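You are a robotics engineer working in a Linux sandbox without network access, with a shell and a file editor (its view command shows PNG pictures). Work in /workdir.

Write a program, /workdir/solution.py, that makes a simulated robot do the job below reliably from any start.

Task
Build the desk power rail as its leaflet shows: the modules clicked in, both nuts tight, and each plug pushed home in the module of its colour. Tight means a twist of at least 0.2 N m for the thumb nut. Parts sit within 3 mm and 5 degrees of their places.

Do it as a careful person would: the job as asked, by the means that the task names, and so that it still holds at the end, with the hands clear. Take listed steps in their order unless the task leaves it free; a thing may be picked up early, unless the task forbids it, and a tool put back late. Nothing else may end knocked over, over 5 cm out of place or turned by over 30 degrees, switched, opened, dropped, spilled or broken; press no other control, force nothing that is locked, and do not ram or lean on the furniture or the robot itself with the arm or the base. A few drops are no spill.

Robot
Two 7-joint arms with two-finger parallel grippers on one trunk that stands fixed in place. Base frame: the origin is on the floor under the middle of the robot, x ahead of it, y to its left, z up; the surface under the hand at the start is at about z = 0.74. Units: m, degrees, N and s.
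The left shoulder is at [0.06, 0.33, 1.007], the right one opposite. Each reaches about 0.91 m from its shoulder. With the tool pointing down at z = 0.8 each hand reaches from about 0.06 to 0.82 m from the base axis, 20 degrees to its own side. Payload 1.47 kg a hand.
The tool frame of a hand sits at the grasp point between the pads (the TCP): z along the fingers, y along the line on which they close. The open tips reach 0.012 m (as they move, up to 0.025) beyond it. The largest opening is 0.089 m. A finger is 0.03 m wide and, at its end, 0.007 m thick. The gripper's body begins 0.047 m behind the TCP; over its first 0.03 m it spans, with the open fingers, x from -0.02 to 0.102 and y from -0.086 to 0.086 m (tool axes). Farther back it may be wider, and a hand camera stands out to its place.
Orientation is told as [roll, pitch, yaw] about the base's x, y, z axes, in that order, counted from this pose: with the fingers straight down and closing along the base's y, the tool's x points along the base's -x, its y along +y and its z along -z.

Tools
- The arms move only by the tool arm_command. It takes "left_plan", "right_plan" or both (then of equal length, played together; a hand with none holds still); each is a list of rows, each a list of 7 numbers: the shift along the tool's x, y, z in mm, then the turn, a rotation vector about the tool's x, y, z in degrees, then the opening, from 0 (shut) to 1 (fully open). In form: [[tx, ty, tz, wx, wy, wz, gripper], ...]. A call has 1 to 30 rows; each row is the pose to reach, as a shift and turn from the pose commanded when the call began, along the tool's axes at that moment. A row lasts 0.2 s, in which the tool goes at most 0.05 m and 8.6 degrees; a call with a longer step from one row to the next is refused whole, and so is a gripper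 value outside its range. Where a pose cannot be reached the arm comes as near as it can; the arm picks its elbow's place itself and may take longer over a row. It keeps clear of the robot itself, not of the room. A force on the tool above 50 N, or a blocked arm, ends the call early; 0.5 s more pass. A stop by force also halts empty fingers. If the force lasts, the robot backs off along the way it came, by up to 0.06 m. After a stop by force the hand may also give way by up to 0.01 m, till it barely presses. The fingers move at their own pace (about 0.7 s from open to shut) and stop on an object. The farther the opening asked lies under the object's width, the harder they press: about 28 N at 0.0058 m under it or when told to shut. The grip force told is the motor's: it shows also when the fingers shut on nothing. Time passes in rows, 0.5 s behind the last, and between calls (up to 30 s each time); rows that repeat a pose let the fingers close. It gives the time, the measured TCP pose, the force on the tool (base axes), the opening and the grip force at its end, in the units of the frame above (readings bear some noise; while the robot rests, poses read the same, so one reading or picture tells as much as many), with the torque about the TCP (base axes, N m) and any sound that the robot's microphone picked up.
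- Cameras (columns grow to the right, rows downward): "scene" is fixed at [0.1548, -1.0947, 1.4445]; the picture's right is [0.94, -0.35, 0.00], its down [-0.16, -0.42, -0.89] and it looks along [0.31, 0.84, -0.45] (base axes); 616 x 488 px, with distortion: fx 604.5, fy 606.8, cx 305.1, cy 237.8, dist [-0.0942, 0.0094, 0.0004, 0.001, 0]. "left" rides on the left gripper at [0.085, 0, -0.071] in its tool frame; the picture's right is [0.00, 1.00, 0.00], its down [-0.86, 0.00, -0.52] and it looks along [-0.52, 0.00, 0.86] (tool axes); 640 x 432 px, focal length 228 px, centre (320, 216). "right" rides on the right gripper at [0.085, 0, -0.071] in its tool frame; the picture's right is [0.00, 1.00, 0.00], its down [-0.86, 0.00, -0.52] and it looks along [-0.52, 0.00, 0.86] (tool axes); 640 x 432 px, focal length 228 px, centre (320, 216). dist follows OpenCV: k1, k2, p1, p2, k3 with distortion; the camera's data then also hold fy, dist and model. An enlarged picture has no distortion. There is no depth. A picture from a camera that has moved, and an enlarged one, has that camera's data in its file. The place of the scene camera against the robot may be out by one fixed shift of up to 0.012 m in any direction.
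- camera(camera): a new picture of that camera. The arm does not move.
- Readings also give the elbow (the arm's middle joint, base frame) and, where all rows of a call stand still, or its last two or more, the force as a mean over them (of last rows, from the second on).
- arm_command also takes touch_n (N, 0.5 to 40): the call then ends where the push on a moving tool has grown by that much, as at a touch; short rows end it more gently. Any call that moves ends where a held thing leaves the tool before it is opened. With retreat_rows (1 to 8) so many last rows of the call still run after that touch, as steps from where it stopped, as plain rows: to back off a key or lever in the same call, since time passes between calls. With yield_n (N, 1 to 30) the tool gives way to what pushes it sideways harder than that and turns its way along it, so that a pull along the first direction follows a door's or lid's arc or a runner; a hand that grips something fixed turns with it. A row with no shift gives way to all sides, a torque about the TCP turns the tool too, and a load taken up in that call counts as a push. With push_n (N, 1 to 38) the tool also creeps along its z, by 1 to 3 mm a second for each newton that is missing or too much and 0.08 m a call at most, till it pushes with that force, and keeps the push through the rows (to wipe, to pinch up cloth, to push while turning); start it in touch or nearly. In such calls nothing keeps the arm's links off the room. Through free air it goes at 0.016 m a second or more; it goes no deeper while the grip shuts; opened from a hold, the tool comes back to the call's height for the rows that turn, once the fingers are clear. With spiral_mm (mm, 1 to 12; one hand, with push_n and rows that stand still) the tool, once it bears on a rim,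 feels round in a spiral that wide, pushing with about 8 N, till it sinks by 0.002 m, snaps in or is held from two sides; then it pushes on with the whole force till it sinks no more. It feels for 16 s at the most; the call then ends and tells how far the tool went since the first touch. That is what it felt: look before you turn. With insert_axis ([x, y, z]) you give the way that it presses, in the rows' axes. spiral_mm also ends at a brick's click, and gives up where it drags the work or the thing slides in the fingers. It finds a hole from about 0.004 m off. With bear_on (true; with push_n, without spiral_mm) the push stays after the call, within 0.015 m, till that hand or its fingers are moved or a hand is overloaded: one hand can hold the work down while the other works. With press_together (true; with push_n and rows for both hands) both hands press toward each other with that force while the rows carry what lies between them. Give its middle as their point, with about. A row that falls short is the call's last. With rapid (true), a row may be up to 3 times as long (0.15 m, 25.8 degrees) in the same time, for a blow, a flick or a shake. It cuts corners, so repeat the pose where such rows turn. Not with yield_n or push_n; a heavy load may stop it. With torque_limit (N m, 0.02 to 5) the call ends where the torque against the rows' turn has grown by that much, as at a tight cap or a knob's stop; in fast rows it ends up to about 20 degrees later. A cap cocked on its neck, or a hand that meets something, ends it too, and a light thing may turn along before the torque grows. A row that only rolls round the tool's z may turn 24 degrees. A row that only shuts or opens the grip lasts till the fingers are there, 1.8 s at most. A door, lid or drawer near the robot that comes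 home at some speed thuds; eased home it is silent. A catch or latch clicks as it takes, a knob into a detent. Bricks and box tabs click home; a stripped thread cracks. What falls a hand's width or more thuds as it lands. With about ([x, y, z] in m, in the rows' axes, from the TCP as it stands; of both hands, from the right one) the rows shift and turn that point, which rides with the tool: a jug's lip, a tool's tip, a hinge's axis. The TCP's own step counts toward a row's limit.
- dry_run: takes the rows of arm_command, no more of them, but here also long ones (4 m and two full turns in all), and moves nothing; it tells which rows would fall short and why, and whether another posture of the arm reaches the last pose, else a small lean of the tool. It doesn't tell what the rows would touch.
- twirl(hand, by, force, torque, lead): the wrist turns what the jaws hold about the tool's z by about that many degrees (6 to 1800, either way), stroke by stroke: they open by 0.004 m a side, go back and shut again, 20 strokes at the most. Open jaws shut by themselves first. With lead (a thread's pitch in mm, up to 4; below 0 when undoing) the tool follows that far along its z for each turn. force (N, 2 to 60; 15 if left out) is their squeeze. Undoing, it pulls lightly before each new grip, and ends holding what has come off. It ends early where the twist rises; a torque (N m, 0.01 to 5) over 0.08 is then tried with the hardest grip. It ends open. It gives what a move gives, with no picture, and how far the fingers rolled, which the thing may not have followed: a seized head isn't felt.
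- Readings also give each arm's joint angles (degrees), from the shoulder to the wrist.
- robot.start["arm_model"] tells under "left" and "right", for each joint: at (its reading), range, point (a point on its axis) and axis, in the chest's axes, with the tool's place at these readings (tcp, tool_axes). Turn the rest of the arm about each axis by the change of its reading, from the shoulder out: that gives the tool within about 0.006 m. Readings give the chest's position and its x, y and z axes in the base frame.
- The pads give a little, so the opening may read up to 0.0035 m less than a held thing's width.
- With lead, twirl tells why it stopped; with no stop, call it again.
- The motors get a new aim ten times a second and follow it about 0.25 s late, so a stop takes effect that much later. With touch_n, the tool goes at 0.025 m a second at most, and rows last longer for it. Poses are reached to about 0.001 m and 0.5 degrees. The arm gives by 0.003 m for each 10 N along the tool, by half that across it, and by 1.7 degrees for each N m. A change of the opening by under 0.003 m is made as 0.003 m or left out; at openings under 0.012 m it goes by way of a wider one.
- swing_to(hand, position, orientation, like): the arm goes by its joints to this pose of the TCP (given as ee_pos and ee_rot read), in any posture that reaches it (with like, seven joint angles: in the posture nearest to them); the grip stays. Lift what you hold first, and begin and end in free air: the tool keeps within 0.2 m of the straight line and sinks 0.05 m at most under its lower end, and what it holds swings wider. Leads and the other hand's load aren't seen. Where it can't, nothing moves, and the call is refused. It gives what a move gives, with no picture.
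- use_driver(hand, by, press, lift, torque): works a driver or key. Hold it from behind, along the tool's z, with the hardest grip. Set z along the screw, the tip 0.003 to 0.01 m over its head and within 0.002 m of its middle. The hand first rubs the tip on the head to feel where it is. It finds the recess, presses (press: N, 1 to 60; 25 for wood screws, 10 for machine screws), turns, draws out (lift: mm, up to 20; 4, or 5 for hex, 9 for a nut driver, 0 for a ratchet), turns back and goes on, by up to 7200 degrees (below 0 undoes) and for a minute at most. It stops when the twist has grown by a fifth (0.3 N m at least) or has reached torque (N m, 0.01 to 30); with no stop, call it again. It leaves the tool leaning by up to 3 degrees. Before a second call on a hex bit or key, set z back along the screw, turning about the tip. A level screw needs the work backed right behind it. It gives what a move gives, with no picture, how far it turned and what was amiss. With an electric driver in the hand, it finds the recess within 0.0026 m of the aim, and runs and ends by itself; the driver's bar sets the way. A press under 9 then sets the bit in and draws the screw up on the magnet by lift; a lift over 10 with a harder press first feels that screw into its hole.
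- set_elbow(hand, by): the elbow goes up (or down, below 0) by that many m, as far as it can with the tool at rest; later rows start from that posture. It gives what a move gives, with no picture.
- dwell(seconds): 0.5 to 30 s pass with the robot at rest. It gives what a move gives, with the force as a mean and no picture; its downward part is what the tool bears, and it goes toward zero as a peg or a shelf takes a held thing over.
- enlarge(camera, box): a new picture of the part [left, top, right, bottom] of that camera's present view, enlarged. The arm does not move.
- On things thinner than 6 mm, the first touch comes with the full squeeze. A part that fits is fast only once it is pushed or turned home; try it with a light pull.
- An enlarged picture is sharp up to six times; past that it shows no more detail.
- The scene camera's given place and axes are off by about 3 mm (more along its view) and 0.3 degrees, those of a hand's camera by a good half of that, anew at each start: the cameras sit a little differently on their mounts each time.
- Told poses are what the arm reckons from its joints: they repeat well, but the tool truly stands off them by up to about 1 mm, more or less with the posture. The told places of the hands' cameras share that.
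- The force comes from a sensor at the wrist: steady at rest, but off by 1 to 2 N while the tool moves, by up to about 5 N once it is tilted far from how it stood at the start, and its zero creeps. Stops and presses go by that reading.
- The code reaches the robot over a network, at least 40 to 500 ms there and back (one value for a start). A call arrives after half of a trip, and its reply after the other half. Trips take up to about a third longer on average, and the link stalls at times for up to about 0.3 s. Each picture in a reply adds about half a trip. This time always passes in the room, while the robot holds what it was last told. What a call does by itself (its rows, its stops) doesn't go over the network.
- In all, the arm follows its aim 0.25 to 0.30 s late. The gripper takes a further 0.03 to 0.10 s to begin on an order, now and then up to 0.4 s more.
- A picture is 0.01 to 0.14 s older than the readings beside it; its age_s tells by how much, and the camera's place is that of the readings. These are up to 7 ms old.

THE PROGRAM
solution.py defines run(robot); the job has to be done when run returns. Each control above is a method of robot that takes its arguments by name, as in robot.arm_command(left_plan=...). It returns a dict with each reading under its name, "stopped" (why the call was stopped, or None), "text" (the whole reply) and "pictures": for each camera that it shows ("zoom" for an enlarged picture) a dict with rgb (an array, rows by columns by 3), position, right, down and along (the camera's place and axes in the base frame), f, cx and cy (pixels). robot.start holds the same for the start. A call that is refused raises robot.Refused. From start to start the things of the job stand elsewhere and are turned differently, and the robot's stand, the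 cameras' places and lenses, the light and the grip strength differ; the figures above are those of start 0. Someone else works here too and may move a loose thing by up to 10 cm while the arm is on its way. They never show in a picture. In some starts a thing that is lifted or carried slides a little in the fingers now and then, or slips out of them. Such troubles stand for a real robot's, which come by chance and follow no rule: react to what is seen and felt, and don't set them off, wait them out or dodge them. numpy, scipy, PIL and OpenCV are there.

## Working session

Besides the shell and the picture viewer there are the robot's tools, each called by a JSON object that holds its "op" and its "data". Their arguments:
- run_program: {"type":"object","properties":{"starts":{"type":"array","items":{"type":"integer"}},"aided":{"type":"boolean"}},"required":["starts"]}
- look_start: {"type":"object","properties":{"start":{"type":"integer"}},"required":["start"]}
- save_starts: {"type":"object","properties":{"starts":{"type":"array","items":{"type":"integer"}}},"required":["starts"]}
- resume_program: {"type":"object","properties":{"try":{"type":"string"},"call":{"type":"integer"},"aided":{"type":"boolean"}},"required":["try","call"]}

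Start 0 reads:
time: 0.0
left_ee_pos: [0.4014, 0.2291, 1.0584]
left_ee_rot: [0.1, 0.0, 0.0]
left_contact_force: [0.0, 0.0, 0.0]
left_moment: [0.0, 0.0, 0.0]
left_finger_gap: 0.0888
left_gripper_force: 0.0
left_joint angles: [78.9, -38.7, -45.3, 123.6, -26.5, 86.3, -137.5]
left_elbow: [0.067, 0.489, 1.259]
right_ee_pos: [0.3786, -0.1026, 1.0952]
right_ee_rot: [-0.3, 0.1, -0.1]
right_contact_force: [0.0, 0.0, 0.0]
right_moment: [0.0, 0.0, 0.0]
right_finger_gap: 0.0888
right_gripper_force: 0.0
right_joint angles: [51.4, -17.0, -13.2, 112.7, -4.0, 84.1, -140.7]
right_elbow: [0.046, -0.3659, 1.3019]
chest position: [-0.0001, 0.0001, 1.0071]
chest axes: [[1.0, 0.0, 0.0], [0.0, 1.0, 0.0], [0.0, 0.0, 1.0]]
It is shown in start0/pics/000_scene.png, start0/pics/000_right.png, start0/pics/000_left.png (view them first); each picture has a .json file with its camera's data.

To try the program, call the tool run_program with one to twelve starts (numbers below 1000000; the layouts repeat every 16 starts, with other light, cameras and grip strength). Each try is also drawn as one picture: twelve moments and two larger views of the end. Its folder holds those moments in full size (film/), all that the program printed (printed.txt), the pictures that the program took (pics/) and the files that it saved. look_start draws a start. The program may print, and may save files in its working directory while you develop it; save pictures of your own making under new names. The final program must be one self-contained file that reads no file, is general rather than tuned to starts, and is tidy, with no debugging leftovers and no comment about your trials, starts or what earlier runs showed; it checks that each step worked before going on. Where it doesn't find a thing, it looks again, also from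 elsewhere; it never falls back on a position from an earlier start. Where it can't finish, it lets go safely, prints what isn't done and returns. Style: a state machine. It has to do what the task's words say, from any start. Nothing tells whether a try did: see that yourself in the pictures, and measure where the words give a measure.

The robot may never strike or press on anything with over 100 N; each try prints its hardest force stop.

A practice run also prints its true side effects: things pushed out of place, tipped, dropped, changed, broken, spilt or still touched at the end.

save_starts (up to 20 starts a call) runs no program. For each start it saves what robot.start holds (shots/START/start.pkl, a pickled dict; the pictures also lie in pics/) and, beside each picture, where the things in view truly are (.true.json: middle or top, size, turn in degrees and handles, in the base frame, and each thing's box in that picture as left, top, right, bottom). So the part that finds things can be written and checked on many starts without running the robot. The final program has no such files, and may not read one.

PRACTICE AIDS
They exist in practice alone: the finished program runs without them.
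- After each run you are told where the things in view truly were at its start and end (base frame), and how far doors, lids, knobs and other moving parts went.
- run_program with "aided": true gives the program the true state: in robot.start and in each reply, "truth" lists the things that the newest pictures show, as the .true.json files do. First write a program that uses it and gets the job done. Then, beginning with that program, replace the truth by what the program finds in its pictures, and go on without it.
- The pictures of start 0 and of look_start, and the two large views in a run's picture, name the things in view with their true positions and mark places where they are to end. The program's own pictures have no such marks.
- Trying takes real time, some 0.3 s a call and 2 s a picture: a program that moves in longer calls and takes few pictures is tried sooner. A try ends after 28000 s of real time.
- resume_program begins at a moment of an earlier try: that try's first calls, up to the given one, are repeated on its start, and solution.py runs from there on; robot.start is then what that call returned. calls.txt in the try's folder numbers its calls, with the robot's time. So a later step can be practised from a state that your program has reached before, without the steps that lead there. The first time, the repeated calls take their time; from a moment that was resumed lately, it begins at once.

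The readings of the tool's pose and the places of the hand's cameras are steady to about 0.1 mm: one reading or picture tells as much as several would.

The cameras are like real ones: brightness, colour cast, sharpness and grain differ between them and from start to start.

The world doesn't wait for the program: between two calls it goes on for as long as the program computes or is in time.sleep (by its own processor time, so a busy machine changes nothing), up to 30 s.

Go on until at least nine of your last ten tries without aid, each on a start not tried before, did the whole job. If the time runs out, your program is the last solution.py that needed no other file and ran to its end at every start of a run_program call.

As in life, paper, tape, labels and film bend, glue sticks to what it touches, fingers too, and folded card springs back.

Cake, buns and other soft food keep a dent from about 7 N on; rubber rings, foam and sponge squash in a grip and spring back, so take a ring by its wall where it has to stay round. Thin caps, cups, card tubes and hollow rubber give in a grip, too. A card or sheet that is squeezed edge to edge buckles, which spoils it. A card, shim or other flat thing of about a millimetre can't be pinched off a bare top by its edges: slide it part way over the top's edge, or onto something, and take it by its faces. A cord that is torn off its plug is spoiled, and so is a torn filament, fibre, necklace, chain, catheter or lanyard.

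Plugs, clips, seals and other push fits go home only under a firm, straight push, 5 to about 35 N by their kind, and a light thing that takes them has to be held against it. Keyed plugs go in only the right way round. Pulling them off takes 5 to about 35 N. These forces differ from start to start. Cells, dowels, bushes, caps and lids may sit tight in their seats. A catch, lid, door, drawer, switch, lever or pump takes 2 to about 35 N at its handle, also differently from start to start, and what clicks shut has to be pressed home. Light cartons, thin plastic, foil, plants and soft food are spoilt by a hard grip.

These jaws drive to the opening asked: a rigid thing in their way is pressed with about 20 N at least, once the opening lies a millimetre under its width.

```bash
cd /workdir; ls -laR . | head -50; cat start0/pics/*.json; nproc; free -g; python3 -c "import cv2, scipy, numpy; print(cv2.__version__, scipy.__version__, numpy.__version__)"; pip list 2>/dev/null
```

```text
.:
total 16
drwxr-xr-x  4 agent agent 4096 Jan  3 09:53 .
drwxr-xr-x 22 root  root  4096 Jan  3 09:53 ..
drwxr-xr-x  2 agent agent 4096 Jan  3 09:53 pics
drwxr-xr-x  3 agent agent 4096 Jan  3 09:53 start0

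./pics:
total 8
drwxr-xr-x 2 agent agent 4096 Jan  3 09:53 .
drwxr-xr-x 4 agent agent 4096 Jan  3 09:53 ..

./start0:
total 12
drwxr-xr-x 3 agent agent 4096 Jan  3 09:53 .
drwxr-xr-x 4 agent agent 4096 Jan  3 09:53 ..
drwxr-xr-x 2 agent agent 4096 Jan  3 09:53 pics

./start0/pics:
total 1288
drwxr-xr-x 2 agent agent   4096 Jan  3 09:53 .
drwxr-xr-x 3 agent agent   4096 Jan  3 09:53 ..
-rw-r--r-- 1 agent agent    192 Jan  1  1970 000_left.json
-rw-r--r-- 1 agent agent 416100 Jan  1  1970 000_left.png
-rw-r--r-- 1 agent agent    194 Jan  1  1970 000_right.json
-rw-r--r-- 1 agent agent 392139 Jan  1  1970 000_right.png
-rw-r--r-- 1 agent agent    274 Jan  1  1970 000_scene.json
-rw-r--r-- 1 agent agent 483384 Jan  1  1970 000_scene.png
{"position": [0.3164, 0.23, 1.129], "right": [0.0001, 1.0, 0.0005], "down": [0.8562, -0.0003, 0.5167], "along": [0.5167, 0.0005, -0.8562], "f": 228.0, "cx": 320.0, "cy": 216.0, "age_s": 0.098}{"position": [0.2933, -0.103, 1.1649], "right": [0.0012, 1.0, -0.0053], "down": [0.8566, 0.0017, 0.516], "along": [0.516, -0.0053, -0.8566], "f": 228.0, "cx": 320.0, "cy": 216.0, "age_s": 0.106}{"position": [0.1548, -1.0947, 1.4445], "right": [0.9381, -0.3463, 0.0], "down": [-0.1569, -0.425, -0.8915], "along": [0.3087, 0.8363, -0.453], "f": 604.5, "cx": 305.1, "cy": 237.8, "fy": 606.8, "dist": [-0.0942, 0.0094, 0.0004, 0.001, 0], "model": "radial", "age_s": 0.105}2
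               total        used        free      shared  buff/cache   available
Mem:               3           0           3           0           0           3
Swap:              0           0           0
4.12.0 1.16.1 2.3.5
```

View /workdir/start0/pics/000_scene.png

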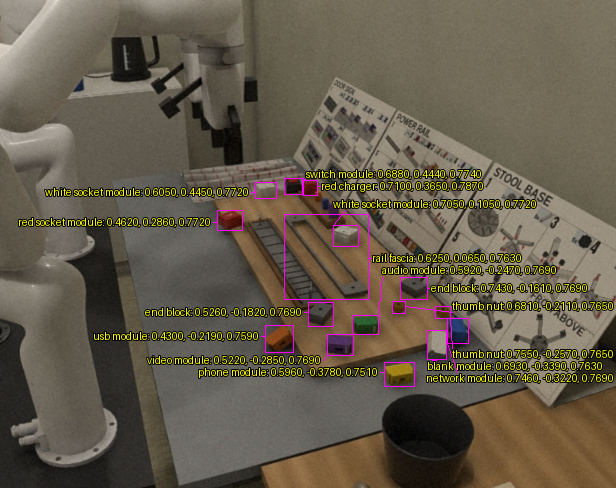

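View /workdir/start0/pics/000_right.png

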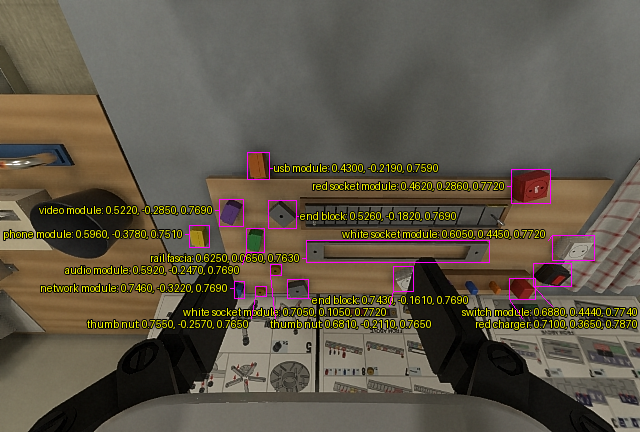

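View /workdir/start0/pics/000_left.png

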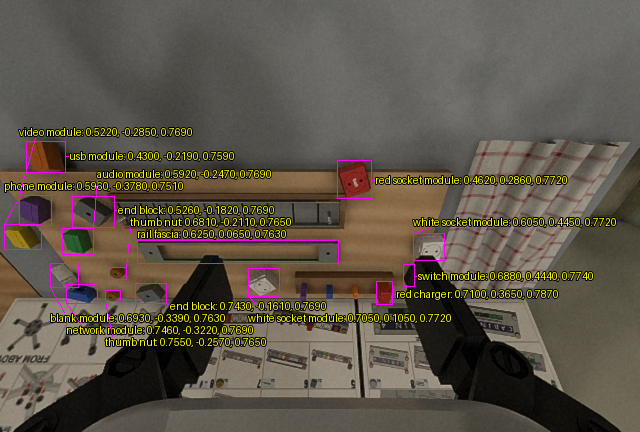

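{"op": "save_starts", "data": {"starts": [0,1,2,3,4,5,6,7,8,9,10,11,12,13,14,15]}}

```text
shots/0: start.pkl, pics/000_scene.true.json, pics/000_right.true.json, pics/000_left.true.json
shots/1: start.pkl, pics/000_scene.true.json, pics/000_right.true.json, pics/000_left.true.json
shots/2: start.pkl, pics/000_scene.true.json, pics/000_right.true.json, pics/000_left.true.json
shots/3: start.pkl, pics/000_scene.true.json, pics/000_right.true.json, pics/000_left.true.json
shots/4: start.pkl, pics/000_scene.true.json, pics/000_right.true.json, pics/000_left.true.json
shots/5: start.pkl, pics/000_scene.true.json, pics/000_right.true.json, pics/000_left.true.json
shots/6: start.pkl, pics/000_scene.true.json, pics/000_right.true.json, pics/000_left.true.json
shots/7: start.pkl, pics/000_scene.true.json, pics/000_right.true.json, pics/000_left.true.json
shots/8: start.pkl, pics/000_scene.true.json, pics/000_right.true.json, pics/000_left.true.json
shots/9: start.pkl, pics/000_scene.true.json, pics/000_right.true.json, pics/000_left.true.json
shots/10: start.pkl, pics/000_scene.true.json, pics/000_right.true.json, pics/000_left.true.json
shots/11: start.pkl, pics/000_scene.true.json, pics/000_right.true.json, pics/000_left.true.json
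shots/12: start.pkl, pics/000_scene.true.json, pics/000_right.true.json, pics/000_left.true.json
shots/13: start.pkl, pics/000_scene.true.json, pics/000_right.true.json, pics/000_left.true.json
shots/14: start.pkl, pics/000_scene.true.json, pics/000_right.true.json, pics/000_left.true.json
shots/15: start.pkl, pics/000_scene.true.json, pics/000_right.true.json, pics/000_left.true.json
```

```bash
cd /workdir; ls -R shots/0; cat shots/0/pics/000_scene.true.json; echo; python3 -c "
import pickle
d=pickle.load(open('shots/0/start.pkl','rb'))
for k,v in d.items():
    if k=='pictures':
        for c,p in v.items(): print(c,{a:(b if a!='rgb' else b.shape) for a,b in p.items()})
    else: print(k,':',v)
"
```

```text
shots/0:
pics
start.pkl

shots/0/pics:
000_left.json
000_left.png
000_left.true.json
000_right.json
000_right.png
000_right.true.json
000_scene.json
000_scene.png
000_scene.true.json
{"time_s": 0.0, "things": [{"name": "end block", "centre": [0.526, -0.182, 0.769], "size": [0.034, 0.045, 0.022], "yaw": 132.0, "tilt": 0, "foot_top_z": [0.758, 0.78], "box": [308, 302, 333, 326]}, {"name": "end block", "centre": [0.743, -0.161, 0.769], "size": [0.034, 0.045, 0.022], "yaw": 17.0, "tilt": 0, "foot_top_z": [0.758, 0.78], "box": [400, 277, 427, 299]}, {"name": "rail fascia", "centre": [0.625, 0.065, 0.763], "size": [0.4, 0.052, 0.011], "yaw": -90.0, "tilt": 0, "foot_top_z": [0.758, 0.769], "box": [284, 214, 368, 299]}, {"name": "switch module", "centre": [0.688, 0.444, 0.774], "size": [0.045, 0.045, 0.032], "yaw": 78.0, "tilt": 0, "foot_top_z": [0.758, 0.79], "box": [284, 178, 302, 194]}, {"name": "white socket module", "centre": [0.605, 0.445, 0.772], "size": [0.045, 0.045, 0.028], "yaw": 3.0, "tilt": 0, "foot_top_z": [0.758, 0.786], "box": [255, 182, 276, 198]}, {"name":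 "white socket module", "centre": [0.705, 0.105, 0.772], "size": [0.045, 0.045, 0.028], "yaw": -58.0, "tilt": 0, "foot_top_z": [0.758, 0.786], "box": [333, 225, 358, 246]}, {"name": "red socket module", "centre": [0.462, 0.286, 0.772], "size": [0.045, 0.045, 0.028], "yaw": -161.0, "tilt": 0, "foot_top_z": [0.758, 0.786], "box": [217, 210, 242, 230]}, {"name": "blank module", "centre": [0.693, -0.339, 0.763], "size": [0.022, 0.045, 0.028], "yaw": -90.0, "tilt": 77, "foot_top_z": [0.74, 0.786], "box": [427, 330, 446, 359]}, {"name": "usb module", "centre": [0.43, -0.219, 0.759], "size": [0.022, 0.045, 0.028], "yaw": -172.0, "tilt": 90, "foot_top_z": [0.74, 0.778], "box": [265, 325, 293, 352]}, {"name": "phone module", "centre": [0.596, -0.378, 0.751], "size": [0.022, 0.045, 0.028], "yaw": -3.0, "tilt": 90, "foot_top_z": [0.74, 0.762], "box": [384, 362, 414, 386]}, {"name": "network module", "centre": [0.746, -0.322, 0.769], "size": [0.022, 0.045, 0.028], "yaw": -105.0, "tilt": 90, "foot_top_z": [0.758, 0.78], "box": [447, 318, 468, 343]}, {"name": "audio module", "centre": [0.592, -0.247, 0.769], "size": [0.022, 0.045, 0.028], "yaw": 88.0, "tilt": 90, "foot_top_z": [0.758, 0.78], "box": [352, 315, 378, 334]}, {"name": "video module", "centre": [0.522, -0.285, 0.769], "size": [0.022, 0.045, 0.028], "yaw": 66.0, "tilt": 90, "foot_top_z": [0.758, 0.78], "box": [327, 334, 353, 355]}, {"name": "thumb nut", "centre": [0.681, -0.211, 0.765], "size": [0.026, 0.025, 0.015], "yaw": 28.0, "tilt": 0, "foot_top_z": [0.758, 0.773], "box": [392, 301, 405, 313]}, {"name": "thumb nut", "centre": [0.755, -0.257, 0.765], "size": [0.026, 0.025, 0.015], "yaw": 51.0, "tilt": 0, "foot_top_z": [0.758, 0.773], "box": [435, 306, 450, 318]}, {"name": "red charger", "centre": [0.71, 0.365, 0.787], "size":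 [0.024, 0.036, 0.05], "yaw": -90.0, "tilt": 0, "foot_top_z": [0.762, 0.812], "box": [303, 180, 317, 195]}]}
stopped : None
text : time: 0.0
left_ee_pos: [0.4014, 0.2291, 1.0584]
left_ee_rot: [0.1, 0.0, 0.0]
left_contact_force: [0.0, 0.0, 0.0]
left_moment: [0.0, 0.0, 0.0]
left_finger_gap: 0.0888
left_gripper_force: 0.0
left_joint angles: [78.9, -38.7, -45.3, 123.6, -26.5, 86.3, -137.5]
left_elbow: [0.067, 0.489, 1.259]
right_ee_pos: [0.3786, -0.1026, 1.0952]
right_ee_rot: [-0.3, 0.1, -0.1]
right_contact_force: [0.0, 0.0, 0.0]
right_moment: [0.0, 0.0, 0.0]
right_finger_gap: 0.0888
right_gripper_force: 0.0
right_joint angles: [51.4, -17.0, -13.2, 112.7, -4.0, 84.1, -140.7]
right_elbow: [0.046, -0.3659, 1.3019]
chest position: [-0.0001, 0.0001, 1.0071]
chest axes: [[1.0, 0.0, 0.0], [0.0, 1.0, 0.0], [0.0, 0.0, 1.0]]
time : 0.0
left_ee_pos : [0.4014, 0.2291, 1.0584]
left_ee_rot : [0.1, 0.0, 0.0]
left_contact_force : [0.0, 0.0, 0.0]
left_moment : [0.0, 0.0, 0.0]
left_finger_gap : 0.0888
left_gripper_force : 0.0
left_joint angles : [78.9, -38.7, -45.3, 123.6, -26.5, 86.3, -137.5]
left_elbow : [0.067, 0.489, 1.259]
right_ee_pos : [0.3786, -0.1026, 1.0952]
right_ee_rot : [-0.3, 0.1, -0.1]
right_contact_force : [0.0, 0.0, 0.0]
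right_moment : [0.0, 0.0, 0.0]
right_finger_gap : 0.0888
right_gripper_force : 0.0
right_joint angles : [51.4, -17.0, -13.2, 112.7, -4.0, 84.1, -140.7]
right_elbow : [0.046, -0.3659, 1.3019]
chest position : [-0.0001, 0.0001, 1.0071]
chest axes : [[1.0, 0.0, 0.0], [0.0, 1.0, 0.0], [0.0, 0.0, 1.0]]
scene {'position': array([ 0.1548, -1.0947,  1.4445]), 'right': array([ 0.9381, -0.3463,  0.    ]), 'down': array([-0.1569, -0.425 , -0.8915]), 'along': array([ 0.3087,  0.8363, -0.453 ]), 'f': 604.5, 'cx': 305.1, 'cy': 237.8, 'fy': 606.8, 'dist': array([-0.0942,  0.0094,  0.0004,  0.001 ,  0.    ]), 'model': 'radial', 'age_s': 0.105, 'rgb': (488, 616, 3)}
right {'position': array([ 0.2933, -0.103 ,  1.1649]), 'right': array([ 0.0012,  1.    , -0.0053]), 'down': array([0.8566, 0.0017, 0.516 ]), 'along': array([ 0.516 , -0.0053, -0.8566]), 'f': 228.0, 'cx': 320.0, 'cy': 216.0, 'age_s': 0.106, 'rgb': (432, 640, 3)}
left {'position': array([0.3164, 0.23  , 1.129 ]), 'right': array([1.e-04, 1.e+00, 5.e-04]), 'down': array([ 8.562e-01, -3.000e-04,  5.167e-01]), 'along': array([ 5.167e-01,  5.000e-04, -8.562e-01]), 'f': 228.0, 'cx': 320.0, 'cy': 216.0, 'age_s': 0.098, 'rgb': (432, 640, 3)}
arm_model : {'left': {'at': [78.92, -38.72, -45.32, 123.64, -26.51, 86.27, -137.48], 'range': [[-175.0, 175.0], [-116.0, 118.0], [-175.0, 175.0], [-3.0, 181.0], [-175.0, 175.0], [-95.0, 178.0], [-175.0, 175.0]], 'point': [[0.06, 0.33, 0.0], [0.06, 0.33, 0.0], [0.0248, 0.5098, 0.2286], [0.067, 0.4888, 0.2517], [0.3455, 0.2801, 0.2983], [0.3455, 0.2801, 0.2983], [0.4015, 0.2288, 0.2012]], 'axis': [[0.0, 0.0, -1.0], [0.9814, 0.1922, 0.0], [0.1202, -0.6138, -0.7803], [0.5834, 0.6796, -0.4447], [-0.7353, 0.6745, 0.0661], [0.676, 0.7369, 0.0007], [0.0003, -0.0013, 1.0]], 'slides': [False, False, False, False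, False, False, False], 'tcp': [0.4015, 0.229, 0.0514], 'tool_axes': [[-1.0, 0.0003, 0.0003], [0.0003, 1.0, 0.0013], [-0.0003, 0.0013, -1.0]]}, 'right': {'at': [51.43, -17.0, -13.18, 112.75, -3.99, 84.06, -140.69], 'range': [[-175.0, 175.0], [-116.0, 118.0], [-175.0, 175.0], [-3.0, 181.0], [-175.0, 175.0], [-95.0, 178.0], [-175.0, 175.0]], 'point': [[0.06, -0.33, 0.0], [0.06, -0.33, 0.0], [0.0066, -0.397, 0.2802], [0.0464, -0.3662, 0.2951], [0.32, -0.1497, 0.3353], [0.32, -0.1497, 0.3353], [0.3787, -0.102, 0.238]], 'axis': [[0.0, 0.0, 1.0], [-0.7818, 0.6235, 0.0], [-0.1823, -0.2285, 0.9563], [-0.6253, 0.7775, 0.0666], [0.7702, 0.6287, -0.1073], [-0.6325, 0.7745, -0.0026], [-0.0014, -0.0044, -1.0]], 'slides': [False, False, False, False, False, False, False], 'tcp': [0.3785, -0.1027, 0.0882], 'tool_axes': [[-1.0, 0.0014, 0.0014], [0.0013, 1.0, -0.0044], [-0.0014, -0.0044, -1.0]]}}
```

```bash
cd /workdir; mkdir -p view; python3 -c "
import pickle, numpy as np, cv2
for cam in ['scene','left','right']:
  for g in range(4):
    ims=[pickle.load(open(f'shots/{i}/start.pkl','rb'))['pictures'][cam]['rgb'] for i in range(g*4,g*4+4)]
    im=np.vstack([np.hstack(ims[:2]),np.hstack(ims[2:])])
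    cv2.imwrite(f'view/{cam}_{g}.png',im[:,:,::-1])
"
```

```text
(no output)
```

View /workdir/view/scene_0.png

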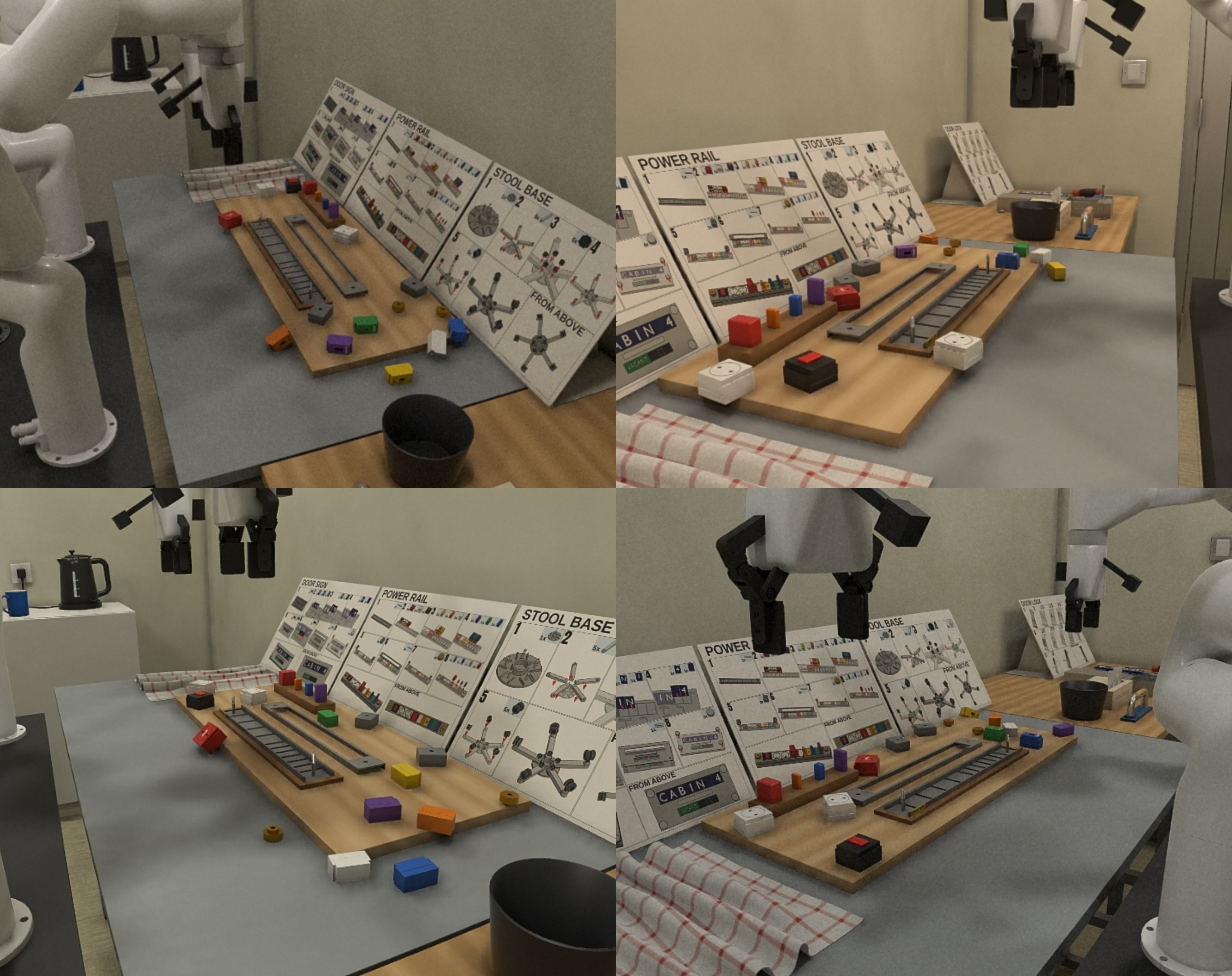

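View /workdir/view/right_0.png

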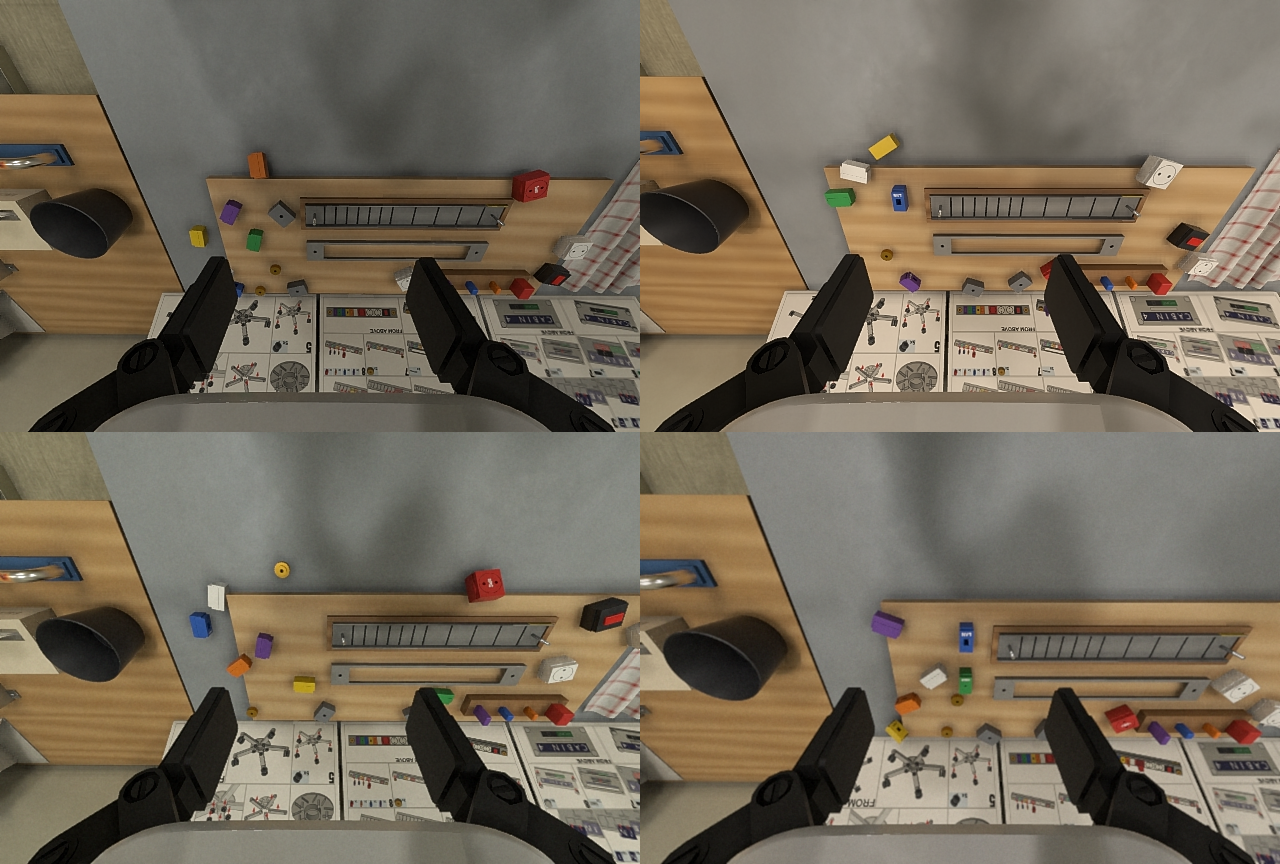

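```bash
cd /workdir; cat > tools_truth.py <<'E'
import json,sys
for s in range(16):
    seen={}
    for c in ['scene','left','right']:
        for t in json.load(open(f'shots/{s}/pics/000_{c}.true.json'))['things']:
            seen[(t['name'],tuple(t['centre']) if 'centre' in t else str(t))]=t
    print('--- start',s)
    for k,t in sorted(seen.items()):
        print('  %-22s'%t['name'],t.get('centre'),'yaw',t.get('yaw'),'tilt',t.get('tilt'),t.get('foot_top_z'), {a:b for a,b in t.items() if a not in ('name','centre','yaw','tilt','foot_top_z','box','size')} or '')
E
python3 tools_truth.py
```

```text
--- start 0
  audio module           [0.592, -0.247, 0.769] yaw 88.0 tilt 90 [0.758, 0.78] 
  blank module           [0.693, -0.339, 0.763] yaw -90.0 tilt 77 [0.74, 0.786] 
  end block              [0.526, -0.182, 0.769] yaw 132.0 tilt 0 [0.758, 0.78] 
  end block              [0.743, -0.161, 0.769] yaw 17.0 tilt 0 [0.758, 0.78] 
  network module         [0.746, -0.322, 0.769] yaw -105.0 tilt 90 [0.758, 0.78] 
  phone module           [0.596, -0.378, 0.751] yaw -3.0 tilt 90 [0.74, 0.762] 
  rail fascia            [0.625, 0.065, 0.763] yaw -90.0 tilt 0 [0.758, 0.769] 
  red charger            [0.71, 0.365, 0.787] yaw -90.0 tilt 0 [0.762, 0.812] 
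  red socket module      [0.462, 0.286, 0.772] yaw -161.0 tilt 0 [0.758, 0.786] 
  switch module          [0.688, 0.444, 0.774] yaw 78.0 tilt 0 [0.758, 0.79] 
  thumb nut              [0.681, -0.211, 0.765] yaw 28.0 tilt 0 [0.758, 0.773] 
  thumb nut              [0.755, -0.257, 0.765] yaw 51.0 tilt 0 [0.758, 0.773] 
  usb module             [0.43, -0.219, 0.759] yaw -172.0 tilt 90 [0.74, 0.778] 
  video module           [0.522, -0.285, 0.769] yaw 66.0 tilt 90 [0.758, 0.78] 
  white socket module    [0.605, 0.445, 0.772] yaw 3.0 tilt 0 [0.758, 0.786] 
  white socket module    [0.705, 0.105, 0.772] yaw -58.0 tilt 0 [0.758, 0.786] 
--- start 1
  audio module           [0.509, -0.452, 0.769] yaw 179.0 tilt 90 [0.758, 0.78] 
  blank module           [0.458, -0.411, 0.769] yaw 171.0 tilt 90 [0.758, 0.78] 
  end block              [0.731, -0.086, 0.769] yaw 47.0 tilt 0 [0.758, 0.78] 
  end block              [0.75, -0.197, 0.769] yaw -22.0 tilt 0 [0.758, 0.78] 
  network module         [0.51, -0.34, 0.772] yaw -90.0 tilt 0 [0.758, 0.786] 
  phone module           [0.417, -0.358, 0.754] yaw -150.0 tilt 180 [0.74, 0.768] 
  rail fascia            [0.625, -0.085, 0.763] yaw -90.0 tilt 0 [0.758, 0.769] 
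  red charger            [0.71, 0.215, 0.787] yaw -90.0 tilt 0 [0.762, 0.812] 
  red socket module      [0.696, -0.011, 0.772] yaw -45.0 tilt 0 [0.758, 0.786] 
  switch module          [0.597, 0.241, 0.774] yaw 164.0 tilt 0 [0.758, 0.79] 
  thumb nut              [0.65, -0.389, 0.765] yaw -40.0 tilt 0 [0.758, 0.773] 
  thumb nut              [0.664, -0.468, 0.765] yaw 21.0 tilt 0 [0.758, 0.773] 
  usb module             [0.747, -0.513, 0.754] yaw -113.0 tilt 0 [0.74, 0.768] 
  video module           [0.733, -0.345, 0.769] yaw -57.0 tilt 90 [0.758, 0.78] 
  white socket module    [0.458, 0.118, 0.772] yaw 167.0 tilt 0 [0.758, 0.786] 
  white socket module    [0.671, 0.301, 0.772] yaw 81.0 tilt 0 [0.758, 0.786] 
--- start 2
  audio module           [0.681, 0.06, 0.769] yaw 172.0 tilt 90 [0.758, 0.78] 
  blank module           [0.46, -0.391, 0.751] yaw 77.0 tilt 90 [0.74, 0.762] 
  end block              [0.733, -0.198, 0.769] yaw -120.0 tilt 0 [0.758, 0.78] 
  end block              [0.743, 0.013, 0.769] yaw -54.0 tilt 0 [0.758, 0.78] 
  network module         [0.518, -0.437, 0.751] yaw 21.0 tilt 90 [0.74, 0.762] 
  phone module           [0.649, -0.242, 0.769] yaw 174.0 tilt 90 [0.758, 0.78] 
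  rail fascia            [0.625, 0.015, 0.763] yaw -90.0 tilt 0 [0.758, 0.769] 
  red charger            [0.71, 0.315, 0.787] yaw -90.0 tilt 0 [0.762, 0.812] 
  red socket module      [0.437, 0.07, 0.764] yaw 7.0 tilt 39 [0.739, 0.789] 
  switch module          [0.486, 0.293, 0.774] yaw -159.0 tilt 0 [0.758, 0.79] 
  thumb nut              [0.415, -0.273, 0.747] yaw -44.0 tilt 180 [0.74, 0.755] 
  thumb nut              [0.735, -0.368, 0.765] yaw 76.0 tilt 0 [0.758, 0.773] 
  usb module             [0.6, -0.372, 0.769] yaw -68.0 tilt 90 [0.758, 0.78] 
  video module           [0.554, -0.317, 0.769] yaw -114.0 tilt 90 [0.758, 0.78] 
  white socket module    [0.522, 0.401, 0.772] yaw 127.0 tilt 0 [0.758, 0.786] 
  white socket module    [0.606, 0.275, 0.772] yaw 104.0 tilt 0 [0.758, 0.786] 
--- start 3
  audio module           [0.6, -0.19, 0.772] yaw -90.0 tilt 0 [0.758, 0.786] 
  blank module           [0.59, -0.246, 0.769] yaw -152.0 tilt 90 [0.758, 0.78] 
  end block              [0.737, -0.013, 0.769] yaw 70.0 tilt 0 [0.758, 0.78] 
  end block              [0.751, -0.136, 0.769] yaw 144.0 tilt 0 [0.758, 0.78] 
  network module         [0.51, -0.19, 0.772] yaw -90.0 tilt 0 [0.758, 0.786] 
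  phone module           [0.751, -0.338, 0.763] yaw -90.0 tilt 75 [0.739, 0.786] 
  rail fascia            [0.625, 0.065, 0.763] yaw -90.0 tilt 0 [0.758, 0.769] 
  red charger            [0.71, 0.365, 0.787] yaw -90.0 tilt 0 [0.762, 0.812] 
  red socket module      [0.7, 0.133, 0.772] yaw -56.0 tilt 0 [0.758, 0.786] 
  switch module          [0.485, 0.408, 0.774] yaw 89.0 tilt 0 [0.758, 0.79] 
  thumb nut              [0.651, -0.205, 0.765] yaw 180.0 tilt 0 [0.758, 0.773] 
  thumb nut              [0.746, -0.228, 0.765] yaw 135.0 tilt 0 [0.758, 0.773] 
  usb module             [0.659, -0.303, 0.769] yaw 31.0 tilt 90 [0.758, 0.78] 
  video module           [0.488, -0.315, 0.769] yaw -98.0 tilt 90 [0.758, 0.78] 
  white socket module    [0.611, 0.31, 0.772] yaw -34.0 tilt 0 [0.758, 0.786] 
  white socket module    [0.68, 0.425, 0.772] yaw -104.0 tilt 0 [0.758, 0.786] 
--- start 4
  audio module           [0.573, -0.356, 0.769] yaw -70.0 tilt 90 [0.758, 0.78] 
  blank module           [0.463, -0.34, 0.769] yaw 179.0 tilt 90 [0.758, 0.78] 
  end block              [0.705, -0.245, 0.769] yaw -90.0 tilt 0 [0.758, 0.78] 
  end block              [0.749, -0.14, 0.769] yaw 14.0 tilt 0 [0.758, 0.78] 
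  network module         [0.6, -0.442, 0.751] yaw -97.0 tilt 90 [0.74, 0.762] 
  phone module           [0.736, -0.405, 0.769] yaw -36.0 tilt 90 [0.758, 0.78] 
  rail fascia            [0.625, -0.035, 0.763] yaw -90.0 tilt 0 [0.758, 0.769] 
  red charger            [0.71, 0.265, 0.787] yaw -90.0 tilt 0 [0.762, 0.812] 
  red socket module      [0.7, 0.041, 0.772] yaw -72.0 tilt 0 [0.758, 0.786] 
  switch module          [0.628, 0.242, 0.774] yaw -118.0 tilt 0 [0.758, 0.79] 
  thumb nut              [0.733, -0.348, 0.765] yaw 5.0 tilt 0 [0.758, 0.773] 
  thumb nut              [0.761, -0.23, 0.765] yaw -1.0 tilt 0 [0.758, 0.773] 
  usb module             [0.683, -0.335, 0.769] yaw 39.0 tilt 90 [0.758, 0.78] 
  video module           [0.456, -0.399, 0.769] yaw 171.0 tilt 90 [0.758, 0.78] 
  white socket module    [0.43, 0.192, 0.762] yaw 79.0 tilt 29 [0.739, 0.785] 
  white socket module    [0.574, 0.354, 0.772] yaw -12.0 tilt 0 [0.758, 0.786] 
--- start 5
  audio module           [0.651, -0.148, 0.769] yaw -144.0 tilt 90 [0.758, 0.78] 
  blank module           [0.51, -0.195, 0.772] yaw -90.0 tilt 0 [0.758, 0.786] 
  end block              [0.699, 0.086, 0.769] yaw 159.0 tilt 0 [0.758, 0.78] 
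  end block              [0.725, -0.024, 0.769] yaw -3.0 tilt 0 [0.758, 0.78] 
  network module         [0.432, -0.17, 0.76] yaw -177.0 tilt 91 [0.74, 0.779] 
  phone module           [0.584, -0.228, 0.769] yaw -146.0 tilt 90 [0.758, 0.78] 
  rail fascia            [0.625, 0.115, 0.763] yaw -90.0 tilt 0 [0.758, 0.769] 
  red charger            [0.71, 0.415, 0.787] yaw -90.0 tilt 0 [0.762, 0.812] 
  red socket module      [0.695, 0.473, 0.772] yaw -137.0 tilt 0 [0.758, 0.786] 
  switch module          [0.491, 0.378, 0.774] yaw 31.0 tilt 0 [0.758, 0.79] 
  thumb nut              [0.734, -0.215, 0.765] yaw 24.0 tilt 0 [0.758, 0.773] 
  thumb nut              [0.739, -0.167, 0.765] yaw 8.0 tilt 0 [0.758, 0.773] 
  usb module             [0.701, -0.293, 0.761] yaw -90.0 tilt 72 [0.739, 0.783] 
  video module           [0.504, -0.156, 0.769] yaw 104.0 tilt 90 [0.758, 0.78] 
  white socket module    [0.488, 0.535, 0.763] yaw -99.0 tilt 86 [0.74, 0.787] 
  white socket module    [0.609, 0.385, 0.772] yaw -7.0 tilt 0 [0.758, 0.786] 
--- start 6
  audio module           [0.746, -0.396, 0.769] yaw -33.0 tilt 90 [0.758, 0.78] 
  blank module           [0.508, -0.49, 0.762] yaw -90.0 tilt 70 [0.739, 0.785] 
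  end block              [0.707, -0.28, 0.769] yaw -11.0 tilt 0 [0.758, 0.78] 
  end block              [0.743, -0.209, 0.769] yaw 166.0 tilt 0 [0.758, 0.78] 
  network module         [0.742, -0.469, 0.769] yaw -92.0 tilt 90 [0.758, 0.78] 
  phone module           [0.685, -0.467, 0.769] yaw -104.0 tilt 90 [0.758, 0.78] 
  rail fascia            [0.61, -0.111, 0.763] yaw -87.0 tilt 0 [0.758, 0.769] 
  red charger            [0.71, 0.215, 0.787] yaw -90.0 tilt 0 [0.762, 0.812] 
  red socket module      [0.456, -0.044, 0.772] yaw -36.0 tilt 0 [0.758, 0.786] 
  switch module          [0.52, 0.227, 0.774] yaw 150.0 tilt 0 [0.758, 0.79] 
  thumb nut              [0.567, -0.359, 0.765] yaw 93.0 tilt 0 [0.758, 0.773] 
  thumb nut              [0.616, -0.41, 0.765] yaw -2.0 tilt 0 [0.758, 0.773] 
  usb module             [0.392, -0.331, 0.751] yaw 170.0 tilt 90 [0.74, 0.762] 
  video module           [0.444, -0.492, 0.751] yaw -150.0 tilt 90 [0.74, 0.762] 
  white socket module    [0.458, 0.133, 0.772] yaw 19.0 tilt 0 [0.758, 0.786] 
  white socket module    [0.684, 0.336, 0.763] yaw -82.0 tilt 86 [0.74, 0.787] 
--- start 7
  audio module           [0.495, -0.146, 0.769] yaw 144.0 tilt 90 [0.758, 0.78] 
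  blank module           [0.577, -0.156, 0.769] yaw 124.0 tilt 90 [0.758, 0.78] 
  end block              [0.696, -0.059, 0.769] yaw 53.0 tilt 0 [0.758, 0.78] 
  end block              [0.709, 0.113, 0.769] yaw 142.0 tilt 0 [0.758, 0.78] 
  network module         [0.428, -0.239, 0.751] yaw 59.0 tilt 90 [0.74, 0.762] 
  phone module           [0.703, -0.251, 0.769] yaw 162.0 tilt 90 [0.758, 0.78] 
  rail fascia            [0.625, 0.115, 0.763] yaw -90.0 tilt 0 [0.758, 0.769] 
  red charger            [0.71, 0.415, 0.787] yaw -90.0 tilt 0 [0.762, 0.812] 
  red socket module      [0.465, 0.37, 0.772] yaw 133.0 tilt 0 [0.758, 0.786] 
  switch module          [0.43, 0.293, 0.764] yaw 176.0 tilt 28 [0.739, 0.788] 
  thumb nut              [0.548, -0.234, 0.765] yaw 3.0 tilt 0 [0.758, 0.773] 
  thumb nut              [0.606, -0.314, 0.747] yaw -107.0 tilt 180 [0.74, 0.755] 
  usb module             [0.6, -0.195, 0.772] yaw -90.0 tilt 0 [0.758, 0.786] 
  video module           [0.532, -0.312, 0.754] yaw -32.0 tilt 0 [0.74, 0.768] 
  white socket module    [0.571, 0.482, 0.772] yaw 54.0 tilt 0 [0.758, 0.786] 
  white socket module    [0.716, 0.489, 0.772] yaw 20.0 tilt 0 [0.758, 0.786] 
--- start 8
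  audio module           [0.625, -0.195, 0.769] yaw -94.0 tilt 90 [0.758, 0.78] 
  blank module           [0.44, -0.167, 0.762] yaw 180.0 tilt 108 [0.739, 0.785] 
  end block              [0.723, 0.043, 0.769] yaw -5.0 tilt 0 [0.758, 0.78] 
  end block              [0.738, -0.055, 0.769] yaw 39.0 tilt 0 [0.758, 0.78] 
  network module         [0.515, -0.191, 0.769] yaw 162.0 tilt 90 [0.758, 0.78] 
  phone module           [0.757, -0.217, 0.769] yaw 15.0 tilt 90 [0.758, 0.78] 
  rail fascia            [0.625, 0.115, 0.763] yaw -90.0 tilt 0 [0.758, 0.769] 
  red charger            [0.71, 0.415, 0.787] yaw -90.0 tilt 0 [0.762, 0.812] 
  red socket module      [0.466, 0.486, 0.772] yaw 71.0 tilt 0 [0.758, 0.786] 
  switch module          [0.6, 0.455, 0.774] yaw 54.0 tilt 0 [0.758, 0.79] 
  thumb nut              [0.656, -0.258, 0.765] yaw 39.0 tilt 0 [0.758, 0.773] 
  thumb nut              [0.688, -0.188, 0.765] yaw 125.0 tilt 0 [0.758, 0.773] 
  usb module             [0.395, -0.261, 0.751] yaw 158.0 tilt 90 [0.74, 0.762] 
  video module           [0.51, -0.25, 0.772] yaw -90.0 tilt 0 [0.758, 0.786] 
  white socket module    [0.458, 0.305, 0.772] yaw 13.0 tilt 0 [0.758, 0.786] 
  white socket module    [0.7, 0.495, 0.772] yaw 5.0 tilt 0 [0.758, 0.786] 
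--- start 9
  audio module           [0.428, -0.365, 0.754] yaw -178.0 tilt 0 [0.74, 0.768] 
  blank module           [0.596, -0.3, 0.769] yaw 92.0 tilt 90 [0.758, 0.78] 
  end block              [0.699, -0.176, 0.769] yaw -118.0 tilt 0 [0.758, 0.78] 
  end block              [0.703, -0.028, 0.769] yaw -152.0 tilt 0 [0.758, 0.78] 
  network module         [0.68, -0.399, 0.769] yaw -122.0 tilt 90 [0.758, 0.78] 
  phone module           [0.53, -0.325, 0.769] yaw -50.0 tilt 90 [0.758, 0.78] 
  rail fascia            [0.625, -0.035, 0.763] yaw -90.0 tilt 0 [0.758, 0.769] 
  red charger            [0.71, 0.265, 0.787] yaw -90.0 tilt 0 [0.762, 0.812] 
  red socket module      [0.5, 0.275, 0.772] yaw 173.0 tilt 0 [0.758, 0.786] 
  switch module          [0.6, 0.23, 0.774] yaw -90.0 tilt 0 [0.758, 0.79] 
  thumb nut              [0.737, -0.36, 0.765] yaw 81.0 tilt 0 [0.758, 0.773] 
  thumb nut              [0.755, -0.293, 0.765] yaw 114.0 tilt 0 [0.758, 0.773] 
  usb module             [0.451, -0.435, 0.763] yaw -103.0 tilt 90 [0.74, 0.787] 
  video module           [0.655, -0.336, 0.769] yaw 30.0 tilt 90 [0.758, 0.78] 
  white socket module    [0.431, 0.355, 0.762] yaw 79.0 tilt 27 [0.739, 0.784] 
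  white socket module    [0.689, 0.331, 0.772] yaw 57.0 tilt 0 [0.758, 0.786] 
--- start 10
  audio module           [0.512, -0.307, 0.769] yaw -165.0 tilt 90 [0.758, 0.78] 
  blank module           [0.656, -0.35, 0.769] yaw 126.0 tilt 90 [0.758, 0.78] 
  end block              [0.598, -0.226, 0.769] yaw -99.0 tilt 0 [0.758, 0.78] 
  end block              [0.766, -0.07, 0.769] yaw 73.0 tilt 0 [0.758, 0.78] 
  network module         [0.579, -0.364, 0.769] yaw -95.0 tilt 90 [0.758, 0.78] 
  phone module           [0.751, -0.427, 0.751] yaw -97.0 tilt 90 [0.74, 0.762] 
  rail fascia            [0.675, 0.015, 0.763] yaw -90.0 tilt 0 [0.758, 0.769] 
  red charger            [0.76, 0.315, 0.787] yaw -90.0 tilt 0 [0.762, 0.812] 
  red socket module      [0.51, 0.24, 0.772] yaw 114.0 tilt 0 [0.758, 0.786] 
  switch module          [0.763, 0.074, 0.774] yaw 136.0 tilt 0 [0.758, 0.79] 
  thumb nut              [0.666, -0.281, 0.765] yaw 51.0 tilt 0 [0.758, 0.773] 
  thumb nut              [0.808, -0.262, 0.765] yaw 38.0 tilt 0 [0.758, 0.773] 
  usb module             [0.468, -0.357, 0.751] yaw -156.0 tilt 90 [0.74, 0.762] 
  video module           [0.585, -0.283, 0.769] yaw 106.0 tilt 90 [0.758, 0.78] 
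  white socket module    [0.484, 0.322, 0.763] yaw 79.0 tilt 35 [0.739, 0.788] 
  white socket module    [0.747, 0.401, 0.772] yaw 50.0 tilt 0 [0.758, 0.786] 
--- start 11
  audio module           [0.692, -0.356, 0.754] yaw -108.0 tilt 180 [0.74, 0.768] 
  blank module           [0.689, -0.212, 0.769] yaw 125.0 tilt 90 [0.758, 0.78] 
  end block              [0.705, -0.145, 0.769] yaw -90.0 tilt 0 [0.758, 0.78] 
  end block              [0.751, -0.09, 0.769] yaw -166.0 tilt 0 [0.758, 0.78] 
  network module         [0.408, -0.277, 0.754] yaw -152.0 tilt 180 [0.74, 0.768] 
  phone module           [0.589, -0.311, 0.769] yaw -128.0 tilt 90 [0.758, 0.78] 
  rail fascia            [0.625, 0.065, 0.763] yaw -90.0 tilt 0 [0.758, 0.769] 
  red charger            [0.71, 0.365, 0.787] yaw -90.0 tilt 0 [0.762, 0.812] 
  red socket module      [0.707, 0.136, 0.772] yaw 54.0 tilt 0 [0.758, 0.786] 
  switch module          [0.625, 0.302, 0.774] yaw -1.0 tilt 0 [0.758, 0.79] 
  thumb nut              [0.465, -0.192, 0.765] yaw -164.0 tilt 0 [0.758, 0.773] 
  thumb nut              [0.738, -0.272, 0.765] yaw -35.0 tilt 0 [0.758, 0.773] 
  usb module             [0.535, -0.227, 0.769] yaw -41.0 tilt 90 [0.758, 0.78] 
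  video module           [0.674, -0.262, 0.769] yaw -104.0 tilt 90 [0.758, 0.78] 
  white socket module    [0.469, 0.425, 0.772] yaw 38.0 tilt 0 [0.758, 0.786] 
  white socket module    [0.617, 0.486, 0.763] yaw -98.0 tilt 86 [0.74, 0.787] 
--- start 12
  audio module           [0.652, -0.245, 0.769] yaw 17.0 tilt 90 [0.758, 0.78] 
  blank module           [0.474, -0.408, 0.754] yaw -106.0 tilt 180 [0.74, 0.768] 
  end block              [0.727, -0.116, 0.769] yaw 44.0 tilt 0 [0.758, 0.78] 
  end block              [0.75, 0.006, 0.769] yaw -89.0 tilt 0 [0.758, 0.78] 
  network module         [0.475, -0.244, 0.769] yaw -168.0 tilt 90 [0.758, 0.78] 
  phone module           [0.639, -0.371, 0.769] yaw -91.0 tilt 90 [0.758, 0.78] 
  rail fascia            [0.625, 0.015, 0.763] yaw -90.0 tilt 0 [0.758, 0.769] 
  red charger            [0.71, 0.315, 0.787] yaw -90.0 tilt 0 [0.762, 0.812] 
  red socket module      [0.685, 0.382, 0.772] yaw -22.0 tilt 0 [0.758, 0.786] 
  switch module          [0.437, 0.308, 0.767] yaw 120.0 tilt 26 [0.739, 0.795] 
  thumb nut              [0.589, -0.25, 0.765] yaw -100.0 tilt 0 [0.758, 0.773] 
  thumb nut              [0.769, -0.385, 0.752] yaw -12.0 tilt 64 [0.733, 0.771] 
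  usb module             [0.767, -0.32, 0.769] yaw -2.0 tilt 90 [0.758, 0.78] 
  video module           [0.563, -0.344, 0.769] yaw -139.0 tilt 90 [0.758, 0.78] 
  white socket module    [0.54, 0.275, 0.772] yaw 12.0 tilt 0 [0.758, 0.786] 
  white socket module    [0.578, 0.361, 0.772] yaw -107.0 tilt 0 [0.758, 0.786] 
--- start 13
  audio module           [0.64, -0.32, 0.769] yaw 125.0 tilt 90 [0.758, 0.78] 
  blank module           [0.757, -0.37, 0.769] yaw -16.0 tilt 90 [0.758, 0.78] 
  end block              [0.712, -0.03, 0.769] yaw -153.0 tilt 0 [0.758, 0.78] 
  end block              [0.732, -0.109, 0.769] yaw -8.0 tilt 0 [0.758, 0.78] 
  network module         [0.461, -0.315, 0.769] yaw 160.0 tilt 90 [0.758, 0.78] 
  phone module           [0.586, -0.408, 0.769] yaw -69.0 tilt 90 [0.758, 0.78] 
  rail fascia            [0.625, -0.035, 0.763] yaw -90.0 tilt 0 [0.758, 0.769] 
  red charger            [0.71, 0.265, 0.787] yaw -90.0 tilt 0 [0.762, 0.812] 
  red socket module      [0.456, 0.145, 0.772] yaw -9.0 tilt 0 [0.758, 0.786] 
  switch module          [0.433, 0.272, 0.765] yaw 170.0 tilt 34 [0.739, 0.791] 
  thumb nut              [0.662, -0.418, 0.765] yaw -66.0 tilt 0 [0.758, 0.773] 
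  thumb nut              [0.757, -0.195, 0.765] yaw -11.0 tilt 0 [0.758, 0.773] 
  usb module             [0.738, -0.444, 0.761] yaw -86.0 tilt 102 [0.739, 0.783] 
  video module           [0.51, -0.447, 0.751] yaw 93.0 tilt 90 [0.74, 0.762] 
  white socket module    [0.578, 0.205, 0.772] yaw -87.0 tilt 0 [0.758, 0.786] 
  white socket module    [0.735, 0.348, 0.772] yaw 76.0 tilt 0 [0.758, 0.786] 
--- start 14
  audio module           [0.712, -0.407, 0.754] yaw -51.0 tilt 0 [0.74, 0.768] 
  blank module           [0.596, -0.373, 0.769] yaw -89.0 tilt 90 [0.758, 0.78] 
  end block              [0.693, -0.139, 0.769] yaw 151.0 tilt 0 [0.758, 0.78] 
  end block              [0.698, -0.039, 0.769] yaw -46.0 tilt 0 [0.758, 0.78] 
  network module         [0.671, -0.321, 0.769] yaw -180.0 tilt 90 [0.758, 0.78] 
  phone module           [0.758, -0.312, 0.769] yaw -15.0 tilt 90 [0.758, 0.78] 
  rail fascia            [0.625, 0.015, 0.763] yaw -90.0 tilt 0 [0.758, 0.769] 
  red charger            [0.71, 0.315, 0.787] yaw -90.0 tilt 0 [0.762, 0.812] 
  red socket module      [0.441, 0.177, 0.766] yaw -29.0 tilt 31 [0.739, 0.794] 
  switch module          [0.389, 0.307, 0.756] yaw 79.0 tilt 180 [0.74, 0.772] 
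  thumb nut              [0.563, -0.277, 0.765] yaw 149.0 tilt 0 [0.758, 0.773] 
  thumb nut              [0.684, -0.244, 0.765] yaw 54.0 tilt 0 [0.758, 0.773] 
  usb module             [0.62, -0.296, 0.769] yaw 132.0 tilt 90 [0.758, 0.78] 
  video module           [0.464, -0.405, 0.754] yaw -79.0 tilt 180 [0.74, 0.768] 
  white socket module    [0.469, 0.376, 0.772] yaw -55.0 tilt 0 [0.758, 0.786] 
  white socket module    [0.622, 0.351, 0.772] yaw 59.0 tilt 0 [0.758, 0.786] 
--- start 15
  audio module           [0.657, -0.225, 0.769] yaw 18.0 tilt 90 [0.758, 0.78] 
  blank module           [0.428, -0.242, 0.751] yaw -33.0 tilt 90 [0.74, 0.762] 
  end block              [0.741, -0.015, 0.769] yaw -158.0 tilt 0 [0.758, 0.78] 
  end block              [0.746, 0.053, 0.769] yaw 53.0 tilt 0 [0.758, 0.78] 
  network module         [0.53, -0.22, 0.769] yaw 143.0 tilt 90 [0.758, 0.78] 
  phone module           [0.765, -0.307, 0.769] yaw -73.0 tilt 90 [0.758, 0.78] 
  rail fascia            [0.625, 0.065, 0.763] yaw -90.0 tilt 0 [0.758, 0.769] 
  red charger            [0.71, 0.365, 0.787] yaw -90.0 tilt 0 [0.762, 0.812] 
  red socket module      [0.691, 0.141, 0.772] yaw 98.0 tilt 0 [0.758, 0.786] 
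  switch module          [0.613, 0.492, 0.764] yaw -89.0 tilt 84 [0.74, 0.788] 
  thumb nut              [0.585, -0.302, 0.765] yaw -130.0 tilt 0 [0.758, 0.773] 
  thumb nut              [0.667, -0.304, 0.765] yaw -51.0 tilt 0 [0.758, 0.773] 
  usb module             [0.6, -0.245, 0.772] yaw -90.0 tilt 0 [0.758, 0.786] 
  video module           [0.51, -0.3, 0.772] yaw -90.0 tilt 0 [0.758, 0.786] 
  white socket module    [0.474, 0.431, 0.772] yaw 161.0 tilt 0 [0.758, 0.786] 
  white socket module    [0.515, 0.347, 0.772] yaw -92.0 tilt 0 [0.758, 0.786] 
```

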